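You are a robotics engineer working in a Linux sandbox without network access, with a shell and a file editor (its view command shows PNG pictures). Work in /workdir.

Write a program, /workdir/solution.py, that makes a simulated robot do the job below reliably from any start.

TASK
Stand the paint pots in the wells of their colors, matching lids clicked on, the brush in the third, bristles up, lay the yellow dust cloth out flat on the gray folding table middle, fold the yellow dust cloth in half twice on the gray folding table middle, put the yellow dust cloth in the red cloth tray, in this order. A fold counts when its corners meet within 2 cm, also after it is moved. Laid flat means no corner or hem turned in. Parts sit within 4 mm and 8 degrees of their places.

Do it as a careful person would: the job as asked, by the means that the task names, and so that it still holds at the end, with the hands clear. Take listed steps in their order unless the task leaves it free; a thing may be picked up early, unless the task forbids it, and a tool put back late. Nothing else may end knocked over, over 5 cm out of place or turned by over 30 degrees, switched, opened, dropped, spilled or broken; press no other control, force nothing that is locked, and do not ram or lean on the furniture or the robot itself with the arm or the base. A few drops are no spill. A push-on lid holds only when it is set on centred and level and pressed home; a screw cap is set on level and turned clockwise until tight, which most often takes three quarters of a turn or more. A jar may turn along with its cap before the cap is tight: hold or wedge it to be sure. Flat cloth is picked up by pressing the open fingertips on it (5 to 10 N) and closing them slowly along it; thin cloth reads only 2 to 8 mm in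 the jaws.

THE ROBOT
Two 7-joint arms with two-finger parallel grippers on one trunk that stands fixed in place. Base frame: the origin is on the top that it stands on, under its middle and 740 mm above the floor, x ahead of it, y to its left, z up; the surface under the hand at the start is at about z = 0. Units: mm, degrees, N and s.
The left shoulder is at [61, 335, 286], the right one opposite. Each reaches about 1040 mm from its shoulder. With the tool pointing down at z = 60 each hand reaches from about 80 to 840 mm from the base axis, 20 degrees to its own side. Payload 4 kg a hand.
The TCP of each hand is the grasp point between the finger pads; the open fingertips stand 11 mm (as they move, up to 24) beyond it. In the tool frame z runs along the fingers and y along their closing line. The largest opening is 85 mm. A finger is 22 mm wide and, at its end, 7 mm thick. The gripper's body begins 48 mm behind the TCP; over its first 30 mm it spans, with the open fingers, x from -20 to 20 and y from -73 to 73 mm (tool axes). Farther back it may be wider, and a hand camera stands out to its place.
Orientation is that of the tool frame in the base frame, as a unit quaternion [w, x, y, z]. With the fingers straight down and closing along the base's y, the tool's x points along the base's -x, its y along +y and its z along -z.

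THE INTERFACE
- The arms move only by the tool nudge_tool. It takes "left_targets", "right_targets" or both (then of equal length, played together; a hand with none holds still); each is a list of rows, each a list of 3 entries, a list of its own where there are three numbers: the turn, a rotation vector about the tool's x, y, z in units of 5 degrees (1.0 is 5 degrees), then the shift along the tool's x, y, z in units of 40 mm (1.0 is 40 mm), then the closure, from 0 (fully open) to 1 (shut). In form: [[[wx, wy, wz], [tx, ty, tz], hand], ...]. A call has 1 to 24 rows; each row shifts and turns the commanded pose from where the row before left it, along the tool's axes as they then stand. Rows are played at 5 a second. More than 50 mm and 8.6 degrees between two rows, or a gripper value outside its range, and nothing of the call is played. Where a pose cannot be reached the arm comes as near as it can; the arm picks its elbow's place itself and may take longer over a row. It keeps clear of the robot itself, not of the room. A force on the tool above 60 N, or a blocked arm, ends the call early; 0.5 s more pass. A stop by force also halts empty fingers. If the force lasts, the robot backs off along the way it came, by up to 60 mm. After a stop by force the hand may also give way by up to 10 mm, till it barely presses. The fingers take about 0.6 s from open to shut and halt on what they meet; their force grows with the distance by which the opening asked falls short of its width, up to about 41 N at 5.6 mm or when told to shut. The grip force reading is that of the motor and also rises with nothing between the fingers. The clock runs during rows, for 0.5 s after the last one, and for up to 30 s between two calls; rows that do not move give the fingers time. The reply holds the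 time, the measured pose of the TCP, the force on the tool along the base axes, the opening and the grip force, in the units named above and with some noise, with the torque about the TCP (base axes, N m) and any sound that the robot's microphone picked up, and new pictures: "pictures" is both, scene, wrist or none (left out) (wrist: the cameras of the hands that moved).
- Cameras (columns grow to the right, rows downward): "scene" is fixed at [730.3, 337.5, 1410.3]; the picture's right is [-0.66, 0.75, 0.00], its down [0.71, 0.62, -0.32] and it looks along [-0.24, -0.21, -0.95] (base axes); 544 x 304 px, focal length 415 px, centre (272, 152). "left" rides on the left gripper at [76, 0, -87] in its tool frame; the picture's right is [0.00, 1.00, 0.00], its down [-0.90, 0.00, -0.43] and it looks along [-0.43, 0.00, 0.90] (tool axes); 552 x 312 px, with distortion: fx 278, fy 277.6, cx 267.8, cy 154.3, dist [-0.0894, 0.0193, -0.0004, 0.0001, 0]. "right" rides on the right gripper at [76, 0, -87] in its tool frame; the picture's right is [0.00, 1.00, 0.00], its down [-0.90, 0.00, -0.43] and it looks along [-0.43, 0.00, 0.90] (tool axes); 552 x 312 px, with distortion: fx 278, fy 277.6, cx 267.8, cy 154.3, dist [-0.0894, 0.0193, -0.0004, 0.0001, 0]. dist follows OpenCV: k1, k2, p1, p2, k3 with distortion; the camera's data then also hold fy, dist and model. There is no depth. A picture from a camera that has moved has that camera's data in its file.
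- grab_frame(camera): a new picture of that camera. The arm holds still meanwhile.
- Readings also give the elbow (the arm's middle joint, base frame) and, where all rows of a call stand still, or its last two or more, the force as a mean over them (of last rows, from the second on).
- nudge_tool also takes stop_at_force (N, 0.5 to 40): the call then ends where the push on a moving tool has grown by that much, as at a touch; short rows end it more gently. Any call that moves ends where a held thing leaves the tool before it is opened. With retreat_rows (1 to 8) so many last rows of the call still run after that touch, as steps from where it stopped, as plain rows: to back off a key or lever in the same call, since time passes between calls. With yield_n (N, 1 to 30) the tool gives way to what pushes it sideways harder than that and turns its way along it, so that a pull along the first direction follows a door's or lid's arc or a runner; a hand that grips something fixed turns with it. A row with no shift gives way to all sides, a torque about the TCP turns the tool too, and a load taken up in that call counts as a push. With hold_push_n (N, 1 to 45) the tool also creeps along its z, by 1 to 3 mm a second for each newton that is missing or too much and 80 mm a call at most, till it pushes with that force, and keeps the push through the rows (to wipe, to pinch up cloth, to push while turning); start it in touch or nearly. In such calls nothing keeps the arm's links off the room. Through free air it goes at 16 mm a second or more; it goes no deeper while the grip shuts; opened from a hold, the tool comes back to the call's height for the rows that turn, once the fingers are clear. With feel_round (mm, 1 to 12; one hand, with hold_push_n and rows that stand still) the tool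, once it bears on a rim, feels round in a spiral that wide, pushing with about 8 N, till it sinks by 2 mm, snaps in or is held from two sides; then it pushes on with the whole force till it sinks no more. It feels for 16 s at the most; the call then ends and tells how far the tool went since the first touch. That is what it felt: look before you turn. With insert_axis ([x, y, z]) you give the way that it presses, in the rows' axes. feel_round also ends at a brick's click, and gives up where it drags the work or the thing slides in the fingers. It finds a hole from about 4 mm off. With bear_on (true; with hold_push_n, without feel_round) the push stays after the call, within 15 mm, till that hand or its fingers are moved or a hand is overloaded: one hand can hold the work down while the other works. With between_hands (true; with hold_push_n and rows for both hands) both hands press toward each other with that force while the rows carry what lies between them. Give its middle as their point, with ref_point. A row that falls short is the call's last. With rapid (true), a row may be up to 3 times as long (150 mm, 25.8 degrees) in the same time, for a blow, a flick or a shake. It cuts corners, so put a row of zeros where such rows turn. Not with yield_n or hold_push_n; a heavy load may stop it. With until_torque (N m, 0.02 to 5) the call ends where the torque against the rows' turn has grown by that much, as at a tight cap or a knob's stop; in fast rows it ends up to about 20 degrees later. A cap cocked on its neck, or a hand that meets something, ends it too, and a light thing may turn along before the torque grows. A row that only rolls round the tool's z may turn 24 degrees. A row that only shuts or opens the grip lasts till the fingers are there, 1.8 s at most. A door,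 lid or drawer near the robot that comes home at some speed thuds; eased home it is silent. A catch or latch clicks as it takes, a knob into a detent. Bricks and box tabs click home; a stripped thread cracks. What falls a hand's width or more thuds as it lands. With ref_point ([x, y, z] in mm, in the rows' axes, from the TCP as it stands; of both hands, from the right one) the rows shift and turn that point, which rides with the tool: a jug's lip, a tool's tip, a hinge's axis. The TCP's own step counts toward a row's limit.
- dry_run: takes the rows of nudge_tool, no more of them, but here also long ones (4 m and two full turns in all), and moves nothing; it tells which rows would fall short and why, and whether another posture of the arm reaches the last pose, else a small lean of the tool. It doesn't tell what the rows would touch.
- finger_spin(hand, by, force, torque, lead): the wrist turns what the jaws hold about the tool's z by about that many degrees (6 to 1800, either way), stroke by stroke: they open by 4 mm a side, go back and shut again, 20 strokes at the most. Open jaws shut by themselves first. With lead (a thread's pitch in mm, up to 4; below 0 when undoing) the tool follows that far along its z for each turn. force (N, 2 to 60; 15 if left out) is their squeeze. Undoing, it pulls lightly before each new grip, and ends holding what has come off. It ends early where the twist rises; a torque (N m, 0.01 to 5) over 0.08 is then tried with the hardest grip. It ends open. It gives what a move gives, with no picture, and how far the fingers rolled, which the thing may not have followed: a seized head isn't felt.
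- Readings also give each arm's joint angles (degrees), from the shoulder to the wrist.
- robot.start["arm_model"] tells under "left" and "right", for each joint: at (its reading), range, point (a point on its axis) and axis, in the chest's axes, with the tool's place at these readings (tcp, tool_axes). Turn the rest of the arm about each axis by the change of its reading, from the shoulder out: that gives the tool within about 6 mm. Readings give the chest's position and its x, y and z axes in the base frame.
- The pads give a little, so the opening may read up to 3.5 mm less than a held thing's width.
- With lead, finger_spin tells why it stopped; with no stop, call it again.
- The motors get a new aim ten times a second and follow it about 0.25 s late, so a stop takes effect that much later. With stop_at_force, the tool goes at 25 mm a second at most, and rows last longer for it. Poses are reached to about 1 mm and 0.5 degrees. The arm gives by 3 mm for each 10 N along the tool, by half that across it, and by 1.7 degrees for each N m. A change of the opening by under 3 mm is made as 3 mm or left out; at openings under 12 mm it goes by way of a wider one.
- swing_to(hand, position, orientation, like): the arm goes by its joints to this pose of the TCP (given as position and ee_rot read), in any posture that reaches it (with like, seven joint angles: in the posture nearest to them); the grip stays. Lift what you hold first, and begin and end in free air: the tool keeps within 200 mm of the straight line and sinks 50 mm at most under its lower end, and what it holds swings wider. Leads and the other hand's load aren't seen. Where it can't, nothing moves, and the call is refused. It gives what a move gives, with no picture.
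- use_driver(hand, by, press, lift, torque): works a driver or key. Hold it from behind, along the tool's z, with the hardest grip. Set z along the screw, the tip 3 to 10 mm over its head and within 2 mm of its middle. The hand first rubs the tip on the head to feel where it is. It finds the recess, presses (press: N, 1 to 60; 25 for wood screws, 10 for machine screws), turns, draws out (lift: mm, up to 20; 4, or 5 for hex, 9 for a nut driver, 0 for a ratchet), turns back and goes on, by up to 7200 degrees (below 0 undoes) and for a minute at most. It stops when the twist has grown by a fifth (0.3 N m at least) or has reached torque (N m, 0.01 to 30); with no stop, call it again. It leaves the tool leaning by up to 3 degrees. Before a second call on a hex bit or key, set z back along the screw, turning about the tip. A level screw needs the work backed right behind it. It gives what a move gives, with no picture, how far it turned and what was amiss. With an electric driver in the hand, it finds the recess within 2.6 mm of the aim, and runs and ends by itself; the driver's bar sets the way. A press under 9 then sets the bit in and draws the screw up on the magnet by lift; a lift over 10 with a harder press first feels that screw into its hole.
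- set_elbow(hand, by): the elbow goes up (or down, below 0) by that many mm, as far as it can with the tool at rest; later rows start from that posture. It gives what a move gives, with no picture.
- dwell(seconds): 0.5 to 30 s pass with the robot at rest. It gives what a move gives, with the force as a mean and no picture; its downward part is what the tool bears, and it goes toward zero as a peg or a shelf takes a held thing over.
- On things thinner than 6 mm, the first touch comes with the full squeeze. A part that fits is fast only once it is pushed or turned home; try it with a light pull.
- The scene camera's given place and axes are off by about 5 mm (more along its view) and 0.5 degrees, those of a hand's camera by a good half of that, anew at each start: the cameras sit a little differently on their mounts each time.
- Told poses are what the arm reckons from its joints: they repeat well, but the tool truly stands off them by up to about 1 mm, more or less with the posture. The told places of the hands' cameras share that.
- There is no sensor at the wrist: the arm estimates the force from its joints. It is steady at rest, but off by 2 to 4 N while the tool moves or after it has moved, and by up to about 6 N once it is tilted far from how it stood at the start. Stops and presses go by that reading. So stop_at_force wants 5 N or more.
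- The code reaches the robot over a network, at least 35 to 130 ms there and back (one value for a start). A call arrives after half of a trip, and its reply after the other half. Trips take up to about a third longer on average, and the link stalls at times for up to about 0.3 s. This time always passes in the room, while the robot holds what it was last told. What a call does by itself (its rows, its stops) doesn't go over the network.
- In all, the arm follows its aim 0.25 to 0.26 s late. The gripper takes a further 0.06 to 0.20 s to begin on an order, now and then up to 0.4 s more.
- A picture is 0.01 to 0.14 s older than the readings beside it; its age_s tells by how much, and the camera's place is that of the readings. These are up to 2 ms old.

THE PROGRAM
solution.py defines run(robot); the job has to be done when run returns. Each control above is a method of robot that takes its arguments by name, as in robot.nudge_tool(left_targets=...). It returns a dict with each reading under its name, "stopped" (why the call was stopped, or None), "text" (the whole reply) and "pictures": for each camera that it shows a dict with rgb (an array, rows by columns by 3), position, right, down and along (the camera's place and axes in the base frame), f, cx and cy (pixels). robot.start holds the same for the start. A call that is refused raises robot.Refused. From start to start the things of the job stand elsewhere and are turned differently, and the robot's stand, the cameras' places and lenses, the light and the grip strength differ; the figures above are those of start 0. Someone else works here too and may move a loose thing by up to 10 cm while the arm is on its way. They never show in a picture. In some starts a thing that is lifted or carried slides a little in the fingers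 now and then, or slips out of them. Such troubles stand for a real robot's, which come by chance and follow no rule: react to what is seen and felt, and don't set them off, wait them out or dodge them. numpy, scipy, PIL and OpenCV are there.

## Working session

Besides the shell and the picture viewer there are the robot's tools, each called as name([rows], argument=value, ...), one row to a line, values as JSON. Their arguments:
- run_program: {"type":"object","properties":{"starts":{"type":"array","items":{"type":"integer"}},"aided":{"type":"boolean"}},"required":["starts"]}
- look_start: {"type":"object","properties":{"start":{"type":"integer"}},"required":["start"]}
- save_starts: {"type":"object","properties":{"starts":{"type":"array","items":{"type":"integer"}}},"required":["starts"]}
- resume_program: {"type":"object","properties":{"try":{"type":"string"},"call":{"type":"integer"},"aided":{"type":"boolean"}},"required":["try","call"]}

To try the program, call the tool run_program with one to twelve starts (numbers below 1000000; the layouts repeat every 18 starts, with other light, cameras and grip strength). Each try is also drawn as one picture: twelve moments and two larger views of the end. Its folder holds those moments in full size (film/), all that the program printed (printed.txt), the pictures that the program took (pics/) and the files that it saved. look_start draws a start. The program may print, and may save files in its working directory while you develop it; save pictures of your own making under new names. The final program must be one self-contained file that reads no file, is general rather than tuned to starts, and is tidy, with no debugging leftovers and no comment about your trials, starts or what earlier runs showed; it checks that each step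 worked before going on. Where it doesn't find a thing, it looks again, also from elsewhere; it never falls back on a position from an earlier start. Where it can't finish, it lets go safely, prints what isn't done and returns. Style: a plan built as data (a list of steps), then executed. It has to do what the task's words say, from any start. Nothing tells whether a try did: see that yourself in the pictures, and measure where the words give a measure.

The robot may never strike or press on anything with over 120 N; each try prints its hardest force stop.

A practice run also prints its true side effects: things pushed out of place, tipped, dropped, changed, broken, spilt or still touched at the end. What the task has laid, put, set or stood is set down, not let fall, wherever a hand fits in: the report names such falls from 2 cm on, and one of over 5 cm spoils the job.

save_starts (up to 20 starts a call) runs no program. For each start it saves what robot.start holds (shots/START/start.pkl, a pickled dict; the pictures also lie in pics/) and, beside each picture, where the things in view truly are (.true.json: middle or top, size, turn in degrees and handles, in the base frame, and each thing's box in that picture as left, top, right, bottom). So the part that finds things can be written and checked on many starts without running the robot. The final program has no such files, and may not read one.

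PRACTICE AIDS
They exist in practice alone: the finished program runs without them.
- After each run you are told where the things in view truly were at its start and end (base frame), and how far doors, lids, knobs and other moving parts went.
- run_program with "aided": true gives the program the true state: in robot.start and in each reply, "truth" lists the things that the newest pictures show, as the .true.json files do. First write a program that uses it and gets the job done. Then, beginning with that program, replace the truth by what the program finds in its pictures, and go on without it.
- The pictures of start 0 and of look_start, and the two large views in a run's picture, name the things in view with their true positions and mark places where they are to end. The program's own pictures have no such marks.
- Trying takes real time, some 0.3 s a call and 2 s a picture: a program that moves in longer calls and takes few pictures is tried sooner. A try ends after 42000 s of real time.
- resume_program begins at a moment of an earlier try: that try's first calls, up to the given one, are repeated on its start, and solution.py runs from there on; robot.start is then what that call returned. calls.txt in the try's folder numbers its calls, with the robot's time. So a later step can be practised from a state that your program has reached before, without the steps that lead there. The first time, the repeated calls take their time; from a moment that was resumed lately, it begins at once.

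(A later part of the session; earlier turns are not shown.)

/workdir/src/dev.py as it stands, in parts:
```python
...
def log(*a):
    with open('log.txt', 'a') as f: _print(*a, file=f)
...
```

run_program(starts=[163,164,172,228,181,182,168,186,177,169,165,162], aided=true)

```text
start 163: the program ran to its end; ended at 640 s after 372 calls; force stops 0; side effects: none; picture: runs/032_start163/film.png
truly, at the start (base frame, mm): cream paint pot middle [561.0, 241.0, 25.0], turned -164.0 degrees; green paint pot middle [575.0, 332.0, 25.0], turned 8.0 degrees; stubby touch-up brush middle [436.0, 114.0, 46.0], turned 163.0 degrees; cream pot lid middle [421.0, 229.0, 7.0], turned 91.0 degrees; green pot lid middle [471.0, 317.0, 7.0], turned 130.0 degrees; yellow dust cloth middle [276.0, 95.0, 21.0], its own corners [[304.0, 162.0, 1.0], [173.0, 184.0, 11.0], [199.0, -11.0, 3.0], [414.0, 54.0, 1.0]], 32% lying open; gray folding table middle top [200.0, 100.0, 0.0], turned 180.0 degrees; red cloth tray inside top [490.0, -77.0, 4.0], turned 152.0 degrees; red cloth tray middle [490.0, -77.0, 15.0], turned 152.0 degrees; pot holder middle [600.0, 134.0, 11.0], turned 180.0 degrees
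truly, at the end (base frame, mm): stubby touch-up brush middle [536.0, 125.0, 51.0], turned 163.0 degrees; cream pot lid middle [663.0, 126.0, 54.0], turned 92.0 degrees; green pot lid middle [595.0, 125.0, 54.0], turned 132.0 degrees; yellow dust cloth middle [285.0, 149.0, 7.0], its own corners [[418.0, 173.0, 9.0], [278.0, 155.0, 14.0], [216.0, 219.0, 1.0], [182.0, 7.0, 5.0]], 52% lying open; gray folding table middle top [200.0, 100.0, 0.0], turned 180.0 degrees; red cloth tray inside top [490.0, -77.0, 4.0], turned 152.0 degrees; red cloth tray middle [490.0, -77.0, 15.0], turned 152.0 degrees; pot holder middle [601.0, 134.0, 11.0], turned 180.0 degrees
put the cloth in the tray: no way into the tray
CAP

start 164: the program ran to its end; ended at 642 s after 401 calls; force stops 0; side effects: none; picture: runs/032_start164/film.png
truly, at the start (base frame, mm): cream paint pot middle [397.0, 222.0, 25.0], turned -90.0 degrees; green paint pot middle [470.0, 255.0, 25.0], turned -31.0 degrees; stubby touch-up brush middle [395.0, 141.0, 46.0], turned -159.0 degrees; cream pot lid middle [440.0, 340.0, 7.0], turned 50.0 degrees; green pot lid middle [337.0, 314.0, 7.0], turned 76.0 degrees; yellow dust cloth middle [203.0, 98.0, 17.0], its own corners [[250.0, 155.0, 1.0], [116.0, 188.0, 1.0], [115.0, 32.0, 1.0], [340.0, 14.0, 15.0]], 36% lying open; gray folding table middle top [150.0, 100.0, 0.0], turned -180.0 degrees; red cloth tray inside top [497.0, -89.0, 4.0], turned -153.0 degrees; red cloth tray middle [497.0, -89.0, 15.0], turned -153.0 degrees; pot holder middle [550.0, 134.0, 11.0], turned -180.0 degrees
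truly, at the end (base frame, mm): stubby touch-up brush middle [486.0, 125.0, 51.0], turned -158.0 degrees; cream pot lid middle [613.0, 124.0, 54.0], turned 45.0 degrees; green pot lid middle [544.0, 125.0, 54.0], turned 79.0 degrees; yellow dust cloth middle [294.0, 91.0, 7.0], its own corners [[349.0, 282.0, 3.0], [103.0, 162.0, 1.0], [309.0, -66.0, 2.0], [471.0, 36.0, 1.0]], 75% lying open; gray folding table middle top [150.0, 100.0, 0.0], turned -180.0 degrees; red cloth tray inside top [497.0, -89.0, 4.0], turned -153.0 degrees; shop rag middle [424.0, -552.0, 143.0], its own corners [[321.0, -485.0, 143.0], [327.0, -623.0, 143.0], [523.0, -615.0, 143.0], [517.0, -478.0, 145.0]], 100% lying open; glue gun trigger middle [217.0, -644.0, 162.0], slid to -0.0 (shut 0.0, open 12.0); red cloth tray middle [497.0, -89.0, 15.0], turned -153.0 degrees; hot glue gun middle [234.0, -674.0, 162.0], turned 90.0 degrees; glue gun switch middle [170.0, -674.0, 193.0], turned to -25.0 degrees (shut -25.0, open 25.0); pot holder middle [551.0, 134.0, 11.0], turned -180.0 degrees
truly, parts that move: glue gun trigger slides from 0 (shut) to 12 (open) mm: -0 at the start, -0 to -0 on the way, -0 at the end; glue gun switch turns from -25 (shut) to 25 (open) degrees: -25 at the start, -25 to -25 on the way, -25 at the end
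put the cloth in the tray: the fingers did not take all the layers
CAP

start 172: the program ran to its end; ended at 645 s after 391 calls; force stops 0; side effects: none; picture: runs/032_start172/film.png
truly, at the start (base frame, mm): cream paint pot middle [742.0, 256.0, 25.0], turned 121.0 degrees; green paint pot middle [640.0, 369.0, 25.0], turned 179.0 degrees; stubby touch-up brush middle [531.0, 38.0, 46.0], turned 158.0 degrees; cream pot lid middle [381.0, 368.0, 7.0], turned -70.0 degrees; green pot lid middle [498.0, 163.0, 7.0], turned -157.0 degrees; yellow dust cloth middle [259.0, 56.0, 22.0], its own corners [[262.0, 132.0, 1.0], [138.0, 107.0, 14.0], [199.0, -33.0, 1.0], [410.0, 22.0, 1.0]], 32% lying open; gray folding table middle top [250.0, 100.0, 0.0], turned -180.0 degrees; red cloth tray inside top [580.0, -134.0, 4.0], turned -176.0 degrees; red cloth tray middle [580.0, -134.0, 15.0], turned -176.0 degrees; pot holder middle [650.0, 134.0, 11.0], turned -180.0 degrees
truly, at the end (base frame, mm): stubby touch-up brush middle [586.0, 124.0, 51.0], turned 159.0 degrees; cream pot lid middle [712.0, 125.0, 54.0], turned -76.0 degrees; green pot lid middle [647.0, 124.0, 54.0], turned -151.0 degrees; yellow dust cloth middle [360.0, 95.0, 11.0], its own corners [[217.0, 86.0, 7.0], [274.0, -7.0, 4.0], [374.0, 120.0, 1.0], [319.0, 230.0, 4.0]], 41% lying open; gray folding table middle top [250.0, 100.0, 0.0], turned -180.0 degrees; red cloth tray inside top [580.0, -134.0, 4.0], turned -176.0 degrees; pot holder middle [651.0, 134.0, 11.0], turned -180.0 degrees; red cloth tray middle [580.0, -134.0, 15.0], turned -176.0 degrees; shop rag middle [524.0, -552.0, 143.0], its own corners [[421.0, -485.0, 143.0], [427.0, -623.0,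 143.0], [623.0, -615.0, 143.0], [617.0, -478.0, 145.0]], 100% lying open; hot glue gun middle [334.0, -674.0, 162.0], turned 90.0 degrees
truly, parts that move: glue gun trigger slides from 0 (shut) to 12 (open) mm: -0 at the start, -0 to -0 on the way, -0 at the end
put the cloth in the tray: the fingers did not take all the layers
CAP

start 228: the program ran to its end; ended at 579 s after 346 calls; force stops 0; side effects: none; picture: runs/032_start228/film.png
truly, at the start (base frame, mm): cream paint pot middle [630.0, 234.0, 25.0], turned -31.0 degrees; green paint pot middle [548.0, 400.0, 25.0], turned 113.0 degrees; stubby touch-up brush middle [502.0, 121.0, 46.0], turned -142.0 degrees; cream pot lid middle [675.0, 363.0, 7.0], turned 12.0 degrees; green pot lid middle [458.0, 334.0, 7.0], turned 153.0 degrees; yellow dust cloth middle [278.0, 47.0, 18.0], its own corners [[327.0, 94.0, 1.0], [197.0, 115.0, 1.0], [180.0, -45.0, 2.0], [403.0, -5.0, 1.0]], 34% lying open; gray folding table middle top [250.0, 100.0, 0.0], turned -180.0 degrees; red cloth tray inside top [587.0, -51.0, 4.0], turned -162.0 degrees; red cloth tray middle [587.0, -51.0, 15.0], turned -162.0 degrees; pot holder middle [650.0, 134.0, 11.0], turned -180.0 degrees
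truly, at the end (base frame, mm): cream paint pot middle [711.0, 126.0, 30.0], turned -21.0 degrees; green paint pot middle [645.0, 125.0, 30.0], turned 121.0 degrees; stubby touch-up brush middle [586.0, 125.0, 51.0], turned -147.0 degrees; cream pot lid middle [711.0, 126.0, 54.0], turned 10.0 degrees; green pot lid middle [645.0, 125.0, 54.0], turned 152.0 degrees; yellow dust cloth middle [587.0, -57.0, 11.0], its own corners [[647.0, -10.0, 12.0], [634.0, 25.0, 7.0], [635.0, 26.0, 5.0], [641.0, 11.0, 30.0]], 25% lying open; red cloth tray inside top [587.0, -52.0, 4.0], turned -162.0 degrees; red cloth tray middle [587.0, -52.0, 15.0], turned -162.0 degrees; pot holder middle [650.0, 134.0, 11.0], turned -180.0 degrees; shop rag middle [524.0, -552.0, 143.0], its own corners [[421.0, -485.0, 143.0], [427.0, -623.0, 143.0], [623.0, -615.0, 143.0], [617.0, -478.0, 145.0]], 100% lying open; glue gun trigger middle [317.0, -644.0, 162.0], slid to -0.0 (shut 0.0, open 12.0); hot glue gun middle [334.0, -674.0, 162.0], turned 90.0 degrees
truly, parts that move: glue gun trigger slides from 0 (shut) to 12 (open) mm: -0 at the start, -0 to -0 on the way, -0 at the end
ALL DONE at 576.3
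all done

start 181: the program ran to its end; ended at 539 s after 337 calls; force stops 0; side effects: none; picture: runs/032_start181/film.png
truly, at the start (base frame, mm): cream paint pot middle [561.0, 241.0, 25.0], turned -164.0 degrees; green paint pot middle [575.0, 332.0, 25.0], turned 8.0 degrees; stubby touch-up brush middle [436.0, 114.0, 46.0], turned 163.0 degrees; cream pot lid middle [421.0, 229.0, 7.0], turned 91.0 degrees; green pot lid middle [471.0, 317.0, 7.0], turned 130.0 degrees; yellow dust cloth middle [276.0, 95.0, 21.0], its own corners [[304.0, 162.0, 1.0], [173.0, 184.0, 11.0], [199.0, -11.0, 3.0], [414.0, 54.0, 1.0]], 32% lying open; gray folding table middle top [200.0, 100.0, 0.0], turned 180.0 degrees; red cloth tray inside top [490.0, -77.0, 4.0], turned 152.0 degrees; red cloth tray middle [490.0, -77.0, 15.0], turned 152.0 degrees; pot holder middle [600.0, 134.0, 11.0], turned 180.0 degrees
truly, at the end (base frame, mm): cream paint pot middle [662.0, 125.0, 30.0], turned -169.0 degrees; green paint pot middle [597.0, 124.0, 30.0], turned 9.0 degrees; stubby touch-up brush middle [536.0, 126.0, 51.0], turned 164.0 degrees; cream pot lid middle [662.0, 125.0, 54.0], turned 93.0 degrees; green pot lid middle [597.0, 124.0, 54.0], turned 133.0 degrees; yellow dust cloth middle [495.0, -81.0, 8.0], its own corners [[584.0, -39.0, 8.0], [590.0, -56.0, 7.0], [594.0, -51.0, 5.0], [583.0, -49.0, 10.0]], 27% lying open; gray folding table middle top [200.0, 100.0, 0.0], turned 180.0 degrees; red cloth tray inside top [489.0, -77.0, 4.0], turned 152.0 degrees; red cloth tray middle [489.0, -77.0, 15.0], turned 152.0 degrees; shop rag middle [473.0, -552.0, 143.0], its own corners [[370.0, -485.0, 143.0], [376.0, -623.0, 143.0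], [573.0, -615.0, 143.0], [567.0, -478.0, 145.0]], 100% lying open; glue gun trigger middle [267.0, -644.0, 162.0], slid to -0.0 (shut 0.0, open 12.0); pot holder middle [600.0, 134.0, 11.0], turned 180.0 degrees; hot glue gun middle [284.0, -674.0, 162.0], turned 90.0 degrees
truly, parts that move: glue gun trigger slides from 0 (shut) to 12 (open) mm: -0 at the start, -0 to -0 on the way, -0 at the end
ALL DONE at 536.2
all done

start 182: the program ran to its end; ended at 184 s after 146 calls; force stops 0; side effects: none; picture: runs/032_start182/film.png
truly, at the start (base frame, mm): cream paint pot middle [397.0, 222.0, 25.0], turned -90.0 degrees; green paint pot middle [470.0, 255.0, 25.0], turned -31.0 degrees; stubby touch-up brush middle [395.0, 141.0, 46.0], turned -159.0 degrees; cream pot lid middle [440.0, 340.0, 7.0], turned 50.0 degrees; green pot lid middle [337.0, 314.0, 7.0], turned 76.0 degrees; yellow dust cloth middle [203.0, 98.0, 17.0], its own corners [[250.0, 155.0, 1.0], [116.0, 188.0, 1.0], [115.0, 32.0, 1.0], [340.0, 14.0, 15.0]], 36% lying open; gray folding table middle top [150.0, 100.0, 0.0], turned -180.0 degrees; red cloth tray inside top [497.0, -89.0, 4.0], turned -153.0 degrees; red cloth tray middle [497.0, -89.0, 15.0], turned -153.0 degrees; pot holder middle [550.0, 134.0, 11.0], turned -180.0 degrees
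truly, at the end (base frame, mm): green paint pot middle [546.0, 125.0, 30.0], turned -35.0 degrees; stubby touch-up brush middle [395.0, 141.0, 46.0], turned -159.0 degrees; cream pot lid middle [610.0, 125.0, 54.0], turned 45.0 degrees; green pot lid middle [452.0, 171.0, 18.0], turned 87.0 degrees; yellow dust cloth middle [203.0, 98.0, 17.0], its own corners [[250.0, 155.0, 1.0], [116.0, 188.0, 1.0], [115.0, 32.0, 1.0], [340.0, 14.0, 15.0]], 36% lying open; gray folding table middle top [150.0, 100.0, 0.0], turned -180.0 degrees; red cloth tray inside top [497.0, -89.0, 4.0], turned -153.0 degrees; pot holder middle [551.0, 134.0, 11.0], turned 180.0 degrees; shop rag middle [424.0, -552.0, 143.0], its own corners [[321.0, -485.0, 143.0], [327.0, -623.0, 143.0], [523.0, -615.0, 143.0], [517.0, -478.0, 145.0]], 100% lying open; red cloth tray middle [497.0, -89.0, 15.0], turned -153.0 degrees; hot glue gun middle [234.0, -674.0, 162.0], turned 90.0 degrees
cream pot: the cream pot slipped from the fingers
green lid: the green lid slipped from the fingers
green lid: the green lid is not where it was
green lid: the green lid is not where it was
green lid: the green lid is not where it was
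green lid: the green lid is not where it was
green lid: the green lid is not where it was
green lid: the green lid is not where it was
click the green lid on: all tries failed
not done: click the green lid on; stand the brush in the third well; lay the cloth out flat; fold the cloth in half; press the crease; fold the cloth in half again; put the cloth in the tray

start 168: the program ran to its end; ended at 641 s after 377 calls; force stops 0; side effects: touch cloth is still touched; picture: runs/032_start168/film.png
truly, at the start (base frame, mm): cream paint pot middle [600.0, 293.0, 25.0], turned -132.0 degrees; green paint pot middle [470.0, 296.0, 25.0], turned -156.0 degrees; stubby touch-up brush middle [472.0, 199.0, 46.0], turned 178.0 degrees; cream pot lid middle [378.0, 454.0, 7.0], turned -75.0 degrees; green pot lid middle [579.0, 429.0, 7.0], turned 68.0 degrees; yellow dust cloth middle [236.0, 91.0, 21.0], its own corners [[252.0, 144.0, 1.0], [121.0, 141.0, 23.0], [195.0, -2.0, 9.0], [375.0, 55.0, 3.0]], 28% lying open; red cloth tray inside top [567.0, -36.0, 4.0], turned 168.0 degrees; red cloth tray middle [567.0, -36.0, 15.0], turned 168.0 degrees; pot holder middle [600.0, 184.0, 11.0], turned 180.0 degrees
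truly, at the end (base frame, mm): green paint pot middle [597.0, 175.0, 30.0], turned -150.0 degrees; stubby touch-up brush middle [535.0, 175.0, 51.0], turned -178.0 degrees; cream pot lid middle [663.0, 174.0, 54.0], turned -80.0 degrees; green pot lid middle [597.0, 175.0, 54.0], turned 74.0 degrees; yellow dust cloth middle [293.0, 92.0, 2.0], its own corners [[478.0, 158.0, 0.0], [396.0, -96.0, 4.0], [87.0, 29.0, 1.0], [195.0, 282.0, 1.0]], 96% lying open; gray folding table middle top [200.0, 150.0, 0.0], turned 180.0 degrees; red cloth tray inside top [567.0, -36.0, 4.0], turned 168.0 degrees; pot holder middle [601.0, 183.0, 11.0], turned 180.0 degrees; red cloth tray middle [567.0, -36.0, 15.0], turned 168.0 degrees
truly, parts that move: glue gun trigger slides from 0 (shut) to 12 (open) mm: -0 at the start, -0 to -0 on the way, -0 at the end
CAP

start 186: the program ran to its end; ended at 466 s after 301 calls; force stops 0; side effects: none; picture: runs/032_start186/film.png
truly, at the start (base frame, mm): cream paint pot middle [600.0, 293.0, 25.0], turned -132.0 degrees; green paint pot middle [470.0, 296.0, 25.0], turned -156.0 degrees; stubby touch-up brush middle [472.0, 199.0, 46.0], turned 178.0 degrees; cream pot lid middle [378.0, 454.0, 7.0], turned -75.0 degrees; green pot lid middle [579.0, 429.0, 7.0], turned 68.0 degrees; yellow dust cloth middle [236.0, 91.0, 21.0], its own corners [[252.0, 144.0, 1.0], [121.0, 141.0, 23.0], [195.0, -2.0, 9.0], [375.0, 55.0, 3.0]], 28% lying open; red cloth tray inside top [567.0, -36.0, 4.0], turned 168.0 degrees; red cloth tray middle [567.0, -36.0, 15.0], turned 168.0 degrees; pot holder middle [600.0, 184.0, 11.0], turned 180.0 degrees
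truly, at the end (base frame, mm): cream paint pot middle [662.0, 177.0, 30.0], turned -144.0 degrees; green paint pot middle [597.0, 177.0, 30.0], turned -150.0 degrees; stubby touch-up brush middle [536.0, 177.0, 51.0], turned -179.0 degrees; cream pot lid middle [662.0, 177.0, 54.0], turned -81.0 degrees; green pot lid middle [597.0, 177.0, 54.0], turned 72.0 degrees; yellow dust cloth middle [577.0, -31.0, 9.0], its own corners [[525.0, 30.0, 8.0], [532.0, 53.0, 7.0], [526.0, 54.0, 5.0], [542.0, 60.0, 7.0]], 27% lying open; gray folding table middle top [200.0, 150.0, 0.0], turned 180.0 degrees; red cloth tray inside top [567.0, -36.0, 4.0], turned 168.0 degrees; red cloth tray middle [567.0, -36.0, 15.0], turned 168.0 degrees; shop rag middle [473.0, -502.0, 143.0], its own corners [[370.0, -435.0, 143.0], [376.0, -573.0, 143.0], [573.0, -565.0, 143.0], [567.0, -428.0, 145.0]], 100% lying open; pot holder middle [601.0, 184.0, 11.0], turned 180.0 degrees; glue gun trigger middle [267.0, -594.0, 162.0], slid to -0.0 (shut 0.0, open 12.0); hot glue gun middle [284.0, -624.0, 162.0], turned 90.0 degrees; glue gun cord middle [414.0, -704.0, 161.0]; glue gun plug middle [530.0, -740.0, 190.0], turned -90.0 degrees
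truly, parts that move: glue gun trigger slides from 0 (shut) to 12 (open) mm: -0 at the start, -0 to -0 on the way, -0 at the end
ALL DONE at 464.1
all done

start 177: the program ran to its end; ended at 644 s after 379 calls; force stops 0; side effects: none; picture: runs/032_start177/film.png
truly, at the start (base frame, mm): cream paint pot middle [265.0, 386.0, 25.0], turned -178.0 degrees; green paint pot middle [432.0, 110.0, 25.0], turned 92.0 degrees; stubby touch-up brush middle [453.0, 203.0, 46.0], turned -151.0 degrees; cream pot lid middle [550.0, 287.0, 7.0], turned 173.0 degrees; green pot lid middle [470.0, 501.0, 7.0], turned -127.0 degrees; yellow dust cloth middle [174.0, 125.0, 24.0], its own corners [[189.0, 202.0, 1.0], [76.0, 198.0, 15.0], [125.0, 39.0, 14.0], [312.0, 70.0, 1.0]], 29% lying open; gray folding table middle top [200.0, 150.0, 0.0], turned 180.0 degrees; red cloth tray inside top [489.0, -58.0, 4.0], turned -167.0 degrees; red cloth tray middle [489.0, -58.0, 15.0], turned -167.0 degrees; pot holder middle [600.0, 184.0, 11.0], turned 180.0 degrees
truly, at the end (base frame, mm): stubby touch-up brush middle [534.0, 176.0, 51.0], turned -148.0 degrees; cream pot lid middle [660.0, 176.0, 54.0], turned 149.0 degrees; green pot lid middle [594.0, 177.0, 54.0], turned -134.0 degrees; yellow dust cloth middle [193.0, 122.0, 5.0], its own corners [[267.0, -80.0, 8.0], [391.0, 147.0, 1.0], [103.0, 306.0, 2.0], [110.0, 161.0, 1.0]], 77% lying open; gray folding table middle top [200.0, 150.0, 0.0], turned 180.0 degrees; red cloth tray inside top [489.0, -58.0, 4.0], turned -167.0 degrees; pot holder middle [600.0, 184.0, 11.0], turned 180.0 degrees; red cloth tray middle [489.0, -58.0, 15.0], turned -167.0 degrees
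truly, parts that move: glue gun trigger slides from 0 (shut) to 12 (open) mm: -0 at the start, -0 to -0 on the way, -0 at the end
press the crease: the first fold is not true
CAP

start 169: the program ran to its end; ended at 641 s after 355 calls; force stops 0; side effects: touch cloth is still touched; picture: runs/032_start169/film.png
truly, at the start (base frame, mm): cream paint pot middle [652.0, 415.0, 25.0], turned 2.0 degrees; green paint pot middle [452.0, 270.0, 25.0], turned -179.0 degrees; stubby touch-up brush middle [436.0, 136.0, 46.0], turned 163.0 degrees; cream pot lid middle [413.0, 355.0, 7.0], turned 25.0 degrees; green pot lid middle [469.0, 432.0, 7.0], turned -2.0 degrees; yellow dust cloth middle [262.0, 143.0, 20.0], its own corners [[302.0, 202.0, 1.0], [159.0, 209.0, 1.0], [229.0, 52.0, 12.0], [378.0, 88.0, 1.0]], 29% lying open; gray folding table middle top [200.0, 150.0, 0.0], turned 180.0 degrees; red cloth tray inside top [565.0, -28.0, 4.0], turned -157.0 degrees; red cloth tray middle [565.0, -28.0, 15.0], turned -157.0 degrees; pot holder middle [600.0, 184.0, 11.0], turned 180.0 degrees
truly, at the end (base frame, mm): stubby touch-up brush middle [535.0, 175.0, 51.0], turned 161.0 degrees; cream pot lid middle [663.0, 175.0, 54.0], turned 26.0 degrees; green pot lid middle [595.0, 176.0, 54.0], turned 0.0 degrees; yellow dust cloth middle [248.0, 153.0, 2.0], its own corners [[54.0, 78.0, 1.0], [283.0, -61.0, 1.0], [447.0, 223.0, 1.0], [222.0, 321.0, 1.0]], 96% lying open; gray folding table middle top [200.0, 150.0, 0.0], turned 180.0 degrees; red cloth tray inside top [565.0, -28.0, 4.0], turned -157.0 degrees; pot holder middle [601.0, 184.0, 11.0], turned 180.0 degrees; red cloth tray middle [565.0, -28.0, 15.0], turned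 -157.0 degrees
CAP

start 165: the program ran to its end; ended at 643 s after 394 calls; force stops 0; side effects: touch cloth is still touched; picture: runs/032_start165/film.png
truly, at the start (base frame, mm): cream paint pot middle [507.0, 161.0, 25.0], turned -177.0 degrees; green paint pot middle [485.0, 370.0, 25.0], turned 168.0 degrees; stubby touch-up brush middle [471.0, 43.0, 46.0], turned 165.0 degrees; cream pot lid middle [535.0, 293.0, 7.0], turned 157.0 degrees; green pot lid middle [651.0, 368.0, 7.0], turned 125.0 degrees; yellow dust cloth middle [299.0, -15.0, 22.0], its own corners [[340.0, 35.0, 1.0], [207.0, 53.0, 1.0], [223.0, -98.0, 2.0], [419.0, -72.0, 36.0]], 32% lying open; gray folding table middle top [250.0, 50.0, 0.0], turned 180.0 degrees; red cloth tray inside top [528.0, -96.0, 4.0], turned 177.0 degrees; red cloth tray middle [528.0, -96.0, 15.0], turned 177.0 degrees; pot holder middle [650.0, 84.0, 11.0], turned 180.0 degrees
truly, at the end (base frame, mm): stubby touch-up brush middle [586.0, 75.0, 51.0], turned 169.0 degrees; cream pot lid middle [711.0, 77.0, 54.0], turned 162.0 degrees; green pot lid middle [646.0, 75.0, 54.0], turned 90.0 degrees; yellow dust cloth middle [363.0, 357.0, 6.0], its own corners [[298.0, 291.0, 22.0], [292.0, 255.0, 4.0], [290.0, 249.0, 1.0], [290.0, 501.0, 31.0]], 37% lying open; gray folding table middle top [250.0, 50.0, 0.0], turned 180.0 degrees; red cloth tray inside top [528.0, -96.0, 4.0], turned 177.0 degrees; shop rag middle [523.0, -602.0, 143.0], its own corners [[420.0, -535.0, 143.0], [426.0, -673.0, 143.0], [623.0, -665.0, 143.0], [617.0, -528.0, 145.0]], 100% lying open; pot holder middle [651.0, 84.0, 11.0], turned 180.0 degrees; glue gun trigger middle [317.0, -694.0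, 162.0], slid to -0.0 (shut 0.0, open 12.0); red cloth tray middle [528.0, -96.0, 15.0], turned 177.0 degrees; hot glue gun middle [334.0, -724.0, 162.0], turned 90.0 degrees
truly, parts that move: glue gun trigger slides from 0 (shut) to 12 (open) mm: -0 at the start, -0 to -0 on the way, -0 at the end
green lid: the green lid slipped from the fingers
CAP

start 162: the program ran to its end; ended at 643 s after 389 calls; force stops 0; side effects: none; picture: runs/032_start162/film.png
truly, at the start (base frame, mm): cream paint pot middle [584.0, 293.0, 25.0], turned 178.0 degrees; green paint pot middle [469.0, 229.0, 25.0], turned 10.0 degrees; stubby touch-up brush middle [456.0, 111.0, 46.0], turned -176.0 degrees; cream pot lid middle [551.0, 454.0, 7.0], turned -146.0 degrees; green pot lid middle [432.0, 329.0, 7.0], turned -97.0 degrees; yellow dust cloth middle [228.0, 26.0, 18.0], its own corners [[260.0, 78.0, 1.0], [122.0, 89.0, 7.0], [182.0, -81.0, 1.0], [369.0, -51.0, 1.0]], 33% lying open; gray folding table middle top [200.0, 100.0, 0.0], turned 180.0 degrees; red cloth tray inside top [512.0, -107.0, 4.0], turned -164.0 degrees; red cloth tray middle [512.0, -107.0, 15.0], turned -164.0 degrees; pot holder middle [600.0, 134.0, 11.0], turned 180.0 degrees
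truly, at the end (base frame, mm): stubby touch-up brush middle [536.0, 125.0, 51.0], turned -176.0 degrees; cream pot lid middle [663.0, 124.0, 54.0], turned -144.0 degrees; green pot lid middle [596.0, 126.0, 54.0], turned -97.0 degrees; yellow dust cloth middle [235.0, 112.0, 6.0], its own corners [[301.0, 51.0, 15.0], [319.0, 62.0, 1.0], [321.0, 59.0, 4.0], [307.0, 48.0, 4.0]], 26% lying open; gray folding table middle top [200.0, 100.0, 0.0], turned 180.0 degrees; red cloth tray inside top [512.0, -107.0, 4.0], turned -164.0 degrees; shop rag middle [473.0, -552.0, 143.0], its own corners [[370.0, -485.0, 143.0], [376.0, -623.0, 143.0], [573.0, -615.0, 143.0], [567.0, -478.0, 145.0]], 100% lying open; glue gun trigger middle [267.0, -644.0, 162.0], slid to -0.0 (shut 0.0, open 12.0); red cloth tray middle [512.0, -107.0, 15.0], turned -164.0 degrees; hot glue gun middle [284.0, -674.0, 162.0], turned 90.0 degrees; pot holder middle [601.0, 134.0, 11.0], turned 180.0 degrees
truly, parts that move: glue gun trigger slides from 0 (shut) to 12 (open) mm: -0 at the start, -0 to -0 on the way, -0 at the end; glue gun switch turns from -25 (shut) to 25 (open) degrees: -25 at the start, -25 to -25 on the way, -25 at the end
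cream pot: the cream pot is not where it was
press the crease: the first fold is not true
CAP
```

```bash
cd /workdir; cp -r src old/src_032; cat > ev4.sh <<'E'
#!/bin/bash
# second-fold part of the log
run=$1; shift
for s in "$@"; do echo "== $s L$((s%18))"; grep -E "^(EV|PRINT|CRASH)" runs/${run}_start$s/log.txt | sed 's/^EV //' | awk '/way_back/{p=1} p' | grep -vE "^[0-9]+ (glide|pat|drag) " | awk '{print} /PRINT|ALL DONE/{exit}' | sed -E 's/ open [0-9.]+ top/ t/; s/ z \[[-0-9,]*\]//; s/OB,IB,IT,OT //; s/ +\|/|/; s/ +$//' | awk '/reopen_fold/{next} /^try/{printf "%s: ", $0; next} {print}' | cut -c1-150; done
E
chmod +x ev4.sh; ./ev4.sh 032 163 164 172 228 181 186 165 162
```

```text
== 163 L1
361 way_back c95->95 depth 24 len 280 open side far
372 take_edge 11.5| n47 t 12 [[-237,-178,1],[-242,-178,3],[-516,-176,-5],[-515,-179,-6]]
383 tow 10.8| n48 t 42 SPREAD 43 [[-3,-6,1],[-9,-7,3],[-27,-12,11],[-43,-17,13]]
390 close_fold 11.3| n50 t 41 SPREAD 40 [[-3,-5,1],[-8,-5,3],[24,-29,3],[-2,-38,19]]
try 0.82 48 0: 397 close_fold 11.3| n52 t 36 [[-3,-5,1],[-8,-5,3],[12,-24,7],[-158,-77,1]]
try 1.2 48 0: 404 close_fold 11.3| n54 t 38 [[-3,-5,1],[-8,-5,3],[22,-36,7],[-158,-79,1]]
try 1.07 36 0: 411 close_fold 11.3| n56 t 38 [[-3,-5,1],[-8,-5,3],[22,-32,8],[-156,-80,4]]
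try 1.07 48 8: 418 close_fold 11.3| n58 t 40 [[-3,-5,1],[-8,-5,3],[25,-30,3],[-157,-80,3]]
try 1.07 48 0: 425 close_fold 11.3| n60 t 37 [[-3,-5,1],[-8,-5,3],[23,-35,6],[-157,-81,3]]
444 see [246,171,155,168] w17.3 c29.4| n63 t 36 [[-3,-5,1],[-8,-5,3],[22,-32,4],[-157,-81,2]]
lies_folded False
488 see [228,176,175,144] w12.1 c32.9| n65 t 33 [[-3,-5,1],[-9,-6,3],[22,-32,5],[-162,-88,2]]
519 see [183,152,225,175] w13.1 c42.1| n67 t 33 12:6 01:37 02:33
left the tool drag<g<slide_to_edge
535 see [178,151,227,178] w13.9 c39.0| n69 t 33 12:7 01:37 02:35
PRINT put the cloth in the tray: no way into the tray
== 164 L2
348 way_back c95->95 depth 25 len 275 open side far
363 take_edge 4.5| n48 t 13 [[-285,-247,1],[-287,-248,3],[-556,-252,-8],[-553,-252,-13]]
375 tow 2.1| n49 t 33 [[-1,-13,1],[-4,-15,3],[-32,-25,13],[-277,-35,3]]
382 close_fold 2.1| n51 t 37 [[-1,-14,1],[-3,-15,3],[16,-42,4],[-213,7,11]]
try 1.2 48 0: 389 close_fold 2.1| n53 t 34 [[2,-17,1],[-1,-18,3],[16,-42,24],[-205,7,12]]
try 1.07 36 0: 395 close_fold 2.1| n55 t 36 [[4,-20,1],[2,-21,3],[16,-46,31],[-198,5,7]]
try 1.07 48 8: 402 close_fold 2.1| n57 t 35 [[7,-24,1],[4,-24,3],[22,-41,30],[-191,5,1]]
try 0.82 48 0: 408 close_fold 2.1| n59 t 32 [[7,-25,1],[4,-26,3],[20,-47,22],[-188,0,1]]
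try 1.07 48 0: 415 close_fold 2.1| n61 t 33 [[9,-27,1],[7,-29,3],[21,-50,29],[-188,1,1]]
428 see [255,167,153,179] w13.0 c18.5| n64 t 32 [[9,-27,1],[6,-28,3],[34,-64,1],[-195,3,6]]
lies_folded False
left the tool drag<g<slide_to_edge
464 see [134,196,262,168] w11.0 c19.1| n67 t 26 12:6 01:42 02:40
left the tool drag<g<slide_to_edge
480 see [133,196,262,168] w10.5 c19.6| n69 t 26 12:6 01:40 02:39
PRINT put the cloth in the tray: the fingers did not take all the layers
== 172 L10
345 way_back c94->94 depth 26 len 280 open side far
354 take_edge 11.6| n48 t 12 [[-248,-124,1],[-253,-127,3],[-519,-121,-8],[-520,-125,-10]]
366 tow 10.6| n49 t 35 [[-9,4,1],[-14,0,3],[-44,-4,9],[-236,6,20]]
372 close_fold 10.9| n51 t 39 [[-8,5,1],[-14,1,3],[19,-22,11],[-213,14,1]]
try 1.07 36 0: 379 close_fold 10.9| n53 t 36 [[-8,5,1],[-14,1,3],[7,-48,4],[-216,11,1]]
try 1.07 48 8: 385 close_fold 10.9| n55 t 37 [[-8,5,1],[-14,1,3],[-9,-66,5],[-217,12,1]]
try 0.82 48 0: 392 close_fold 10.9| n57 t 31 [[-8,5,1],[-14,1,3],[-29,-68,4],[-217,10,3]]
try 1.2 48 0: 399 close_fold 10.9| n59 t 33 [[-8,5,1],[-14,1,3],[-10,-72,4],[-220,11,2]]
try 1.07 48 0: 405 close_fold 10.9| n61 t 40 [[-8,5,1],[-14,1,3],[-5,-57,4],[-221,11,4]]
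418 see [240,167,137,195] w12.7 c12.4| n63 t 39 [[-8,5,1],[-14,1,3],[-5,-55,3],[-220,11,4]]
lies_folded False
left the tool drag<g<slide_to_edge
459 see [139,190,240,170] w11.5 c10.9| n68 t 24 12:8 01:53 02:56
left the tool drag<g<slide_to_edge
478 see [135,200,244,164] w10.1 c15.5| n70 t 24 12:9 01:54 02:56
PRINT put the cloth in the tray: the fingers did not take all the layers
== 228 L12
362 way_back c95->95 depth 24 len 277 open side far
376 take_edge 2.5| n50 t 17 [[-241,-153,1],[-245,-155,3],[-512,-148,1],[-511,-155,-2]]
387 tow 2.5| n51 t 34 SPREAD 61 [[-5,-12,1],[-8,-13,3],[-39,-7,9],[-59,0,25]]
394 close_fold 2.5| n53 t 41 SPREAD 49 [[3,-11,1],[-1,-12,3],[-16,-4,39],[-26,-12,41]]
try 1.07 48 8: 401 close_fold 2.5| n55 t 41 SPREAD 47 [[4,-9,1],[0,-10,3],[-5,-17,40],[-17,-23,41]]
try 0.82 48 0: 408 close_fold 2.5| n57 t 34 SPREAD 37 [[4,-9,1],[0,-10,3],[1,-11,29],[-13,-12,34]]
try 1.2 48 0: 415 close_fold 2.5| n59 t 40 SPREAD 46 [[4,-8,1],[0,-9,3],[-14,-11,37],[-19,-18,40]]
try 1.07 36 0: 422 close_fold 2.5| n61 t 41 SPREAD 52 [[4,-8,1],[0,-9,3],[-17,-8,36],[-27,-20,41]]
try 1.07 48 0: 429 close_fold 2.5| n63 t 40 SPREAD 46 [[4,-8,1],[0,-9,3],[-13,-10,37],[-19,-18,40]]
441 see [171,130,170,117] w7.7 c3.2| n65 t 49 SPREAD 54 [[4,-8,1],[1,-9,3],[-16,-6,33],[-21,-14,49]]
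lies_folded False
475 see [165,140,172,126] w3.0 c6.4| n66 t 44 SPREAD 51 [[4,-8,1],[0,-9,3],[-21,-4,30],[-24,-11,44]]
501 see [173,131,165,139] w2.2 c7.3| n68 t 44 SPREAD 55 T[0, 1]
515 see [172,129,165,141] w1.9 c6.7| n69 t 43 SPREAD 57 T[0, 1]
529 see [172,129,164,141] w2.0 c8.5| n70 t 36 SPREAD 50 T[0, 1]
553 take_edge 6.4| n71 t 34 SPREAD 34 T[0, 1]
stow [5.6]| n72 t 36 SPREAD 34 T[0, 1]
576 see [167,135,170,136] w2.1 c5.6| n73 t 37 SPREAD 39 T[0, 1]
576 ALL DONE| n73 t 37 SPREAD 39 T[0, 1]
== 181 L1
336 way_back c95->95 depth 26 len 280 open side far
346 take_edge 2.7| n46 t 15 [[-239,-192,1],[-245,-194,3],[-514,-188,8],[-515,-199,1]]
358 tow 2.7| n47 t 40 SPREAD 66 [[0,-1,1],[-5,-3,3],[-37,-32,5],[-52,-13,40]]
365 close_fold 2.7| n49 t 31 SPREAD 39 [[0,-1,1],[-4,-4,3],[11,-38,4],[2,-8,26]]
try 0.82 48 0: 372 close_fold 2.7| n51 t 31 SPREAD 24 [[2,0,1],[-3,-2,3],[14,-17,6],[1,-11,22]]
try 1.2 48 0: 379 close_fold 2.7| n53 t 33 SPREAD 25 [[2,0,1],[-3,-2,3],[14,-21,5],[3,-12,19]]
try 1.07 36 0: 386 close_fold 2.7| n55 t 35 SPREAD 29 [[2,0,1],[-3,-2,3],[15,-11,15],[3,-12,27]]
try 1.07 48 8: 393 close_fold 2.7| n57 t 31 SPREAD 40 [[5,0,1],[-1,-2,3],[23,-34,5],[12,-12,18]]
try 1.07 48 0: 399 close_fold 2.7| n59 t 31 SPREAD 32 [[6,0,1],[1,-2,3],[19,-28,9],[7,-12,19]]
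411 see [170,136,163,139] w7.4 c19.5| n61 t 27 SPREAD 29 [[6,0,1],[1,-2,3],[20,-25,4],[13,-13,7]]
lies_folded False
449 see [166,140,165,143] w5.9 c8.7| n63 t 23 SPREAD 21 [[8,1,1],[3,-2,3],[19,-17,4],[12,-12,10]]
477 see [166,145,168,141] w5.7 c9.7| n65 t 23 SPREAD 20 T[0, 1]
492 see [163,145,168,141] w5.6 c8.9| n66 t 23 SPREAD 22 T[0, 1]
502 take_edge 4.1| n67 t 23 SPREAD 17 T[0, 1]
stow [4.1]| n68 t 35 SPREAD 18 T[0, 1]
536 see [168,140,175,137] w3.2 c8.0| n70 t 24 SPREAD 18 T[0, 1]
536 ALL DONE| n70 t 24 SPREAD 18 T[0, 1]
== 186 L6
337 way_back c105->105 depth 21 len 282 open side far
348 take_edge 2.2| n50 t 16 [[-247,-275,1],[-252,-276,3],[-523,-275,2],[-522,-277,1]]
360 tow 3.0| n51 t 23 SPREAD 56 [[-4,0,1],[-10,-2,3],[-47,-36,3],[-50,-5,22]]
366 close_fold 2.2| n53 t 29 SPREAD 38 [[2,-1,1],[-5,-3,3],[1,-37,4],[-1,-6,26]]
378 see [175,136,170,141] w3.5 c8.6| n55 t 23 SPREAD 36 [[2,-1,1],[-5,-3,3],[-2,-35,4],[-7,1,3]]
lies_folded True
left the tool drag<g<slide_to_edge
409 see [176,145,169,135] w3.6 c8.3| n58 t 24 SPREAD 34 T[0, 1]
left the tool drag<g<slide_to_edge
425 see [176,147,171,132] w3.6 c9.3| n59 t 19 SPREAD 36 T[0, 1]
444 take_edge 5.9| n60 t 19 SPREAD 37 T[0, 1]
stow [4.8]| n61 t 40 SPREAD 36 T[0, 1]
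464 see [167,136,176,140] w1.2 c7.1| n62 t 29 SPREAD 34 T[0, 1]
464 ALL DONE| n62 t 29 SPREAD 34 T[0, 1]
== 165 L3
627 way_back c90->90 depth 25 len 281 open side far
637 take_edge 12.4| n72 t 11 [[-250,-92,1],[-256,-94,4],[-524,-94,-10],[-522,-93,-10]]
CAP
== 162 L0
606 way_back c95->95 depth 25 len 279 open side cam
616 take_edge 13.2| n69 t 18 [[-246,156,1],[-244,158,9],[-515,145,2],[-511,137,-17]]
628 tow 4.8| n70 t 34 SPREAD 70 [[-6,1,1],[-4,2,9],[-40,-15,12],[-68,-20,27]]
634 close_fold 4.0| n72 t 30 SPREAD 38 [[-6,1,1],[-3,2,7],[7,-18,8],[-24,-20,28]]
CAP
```

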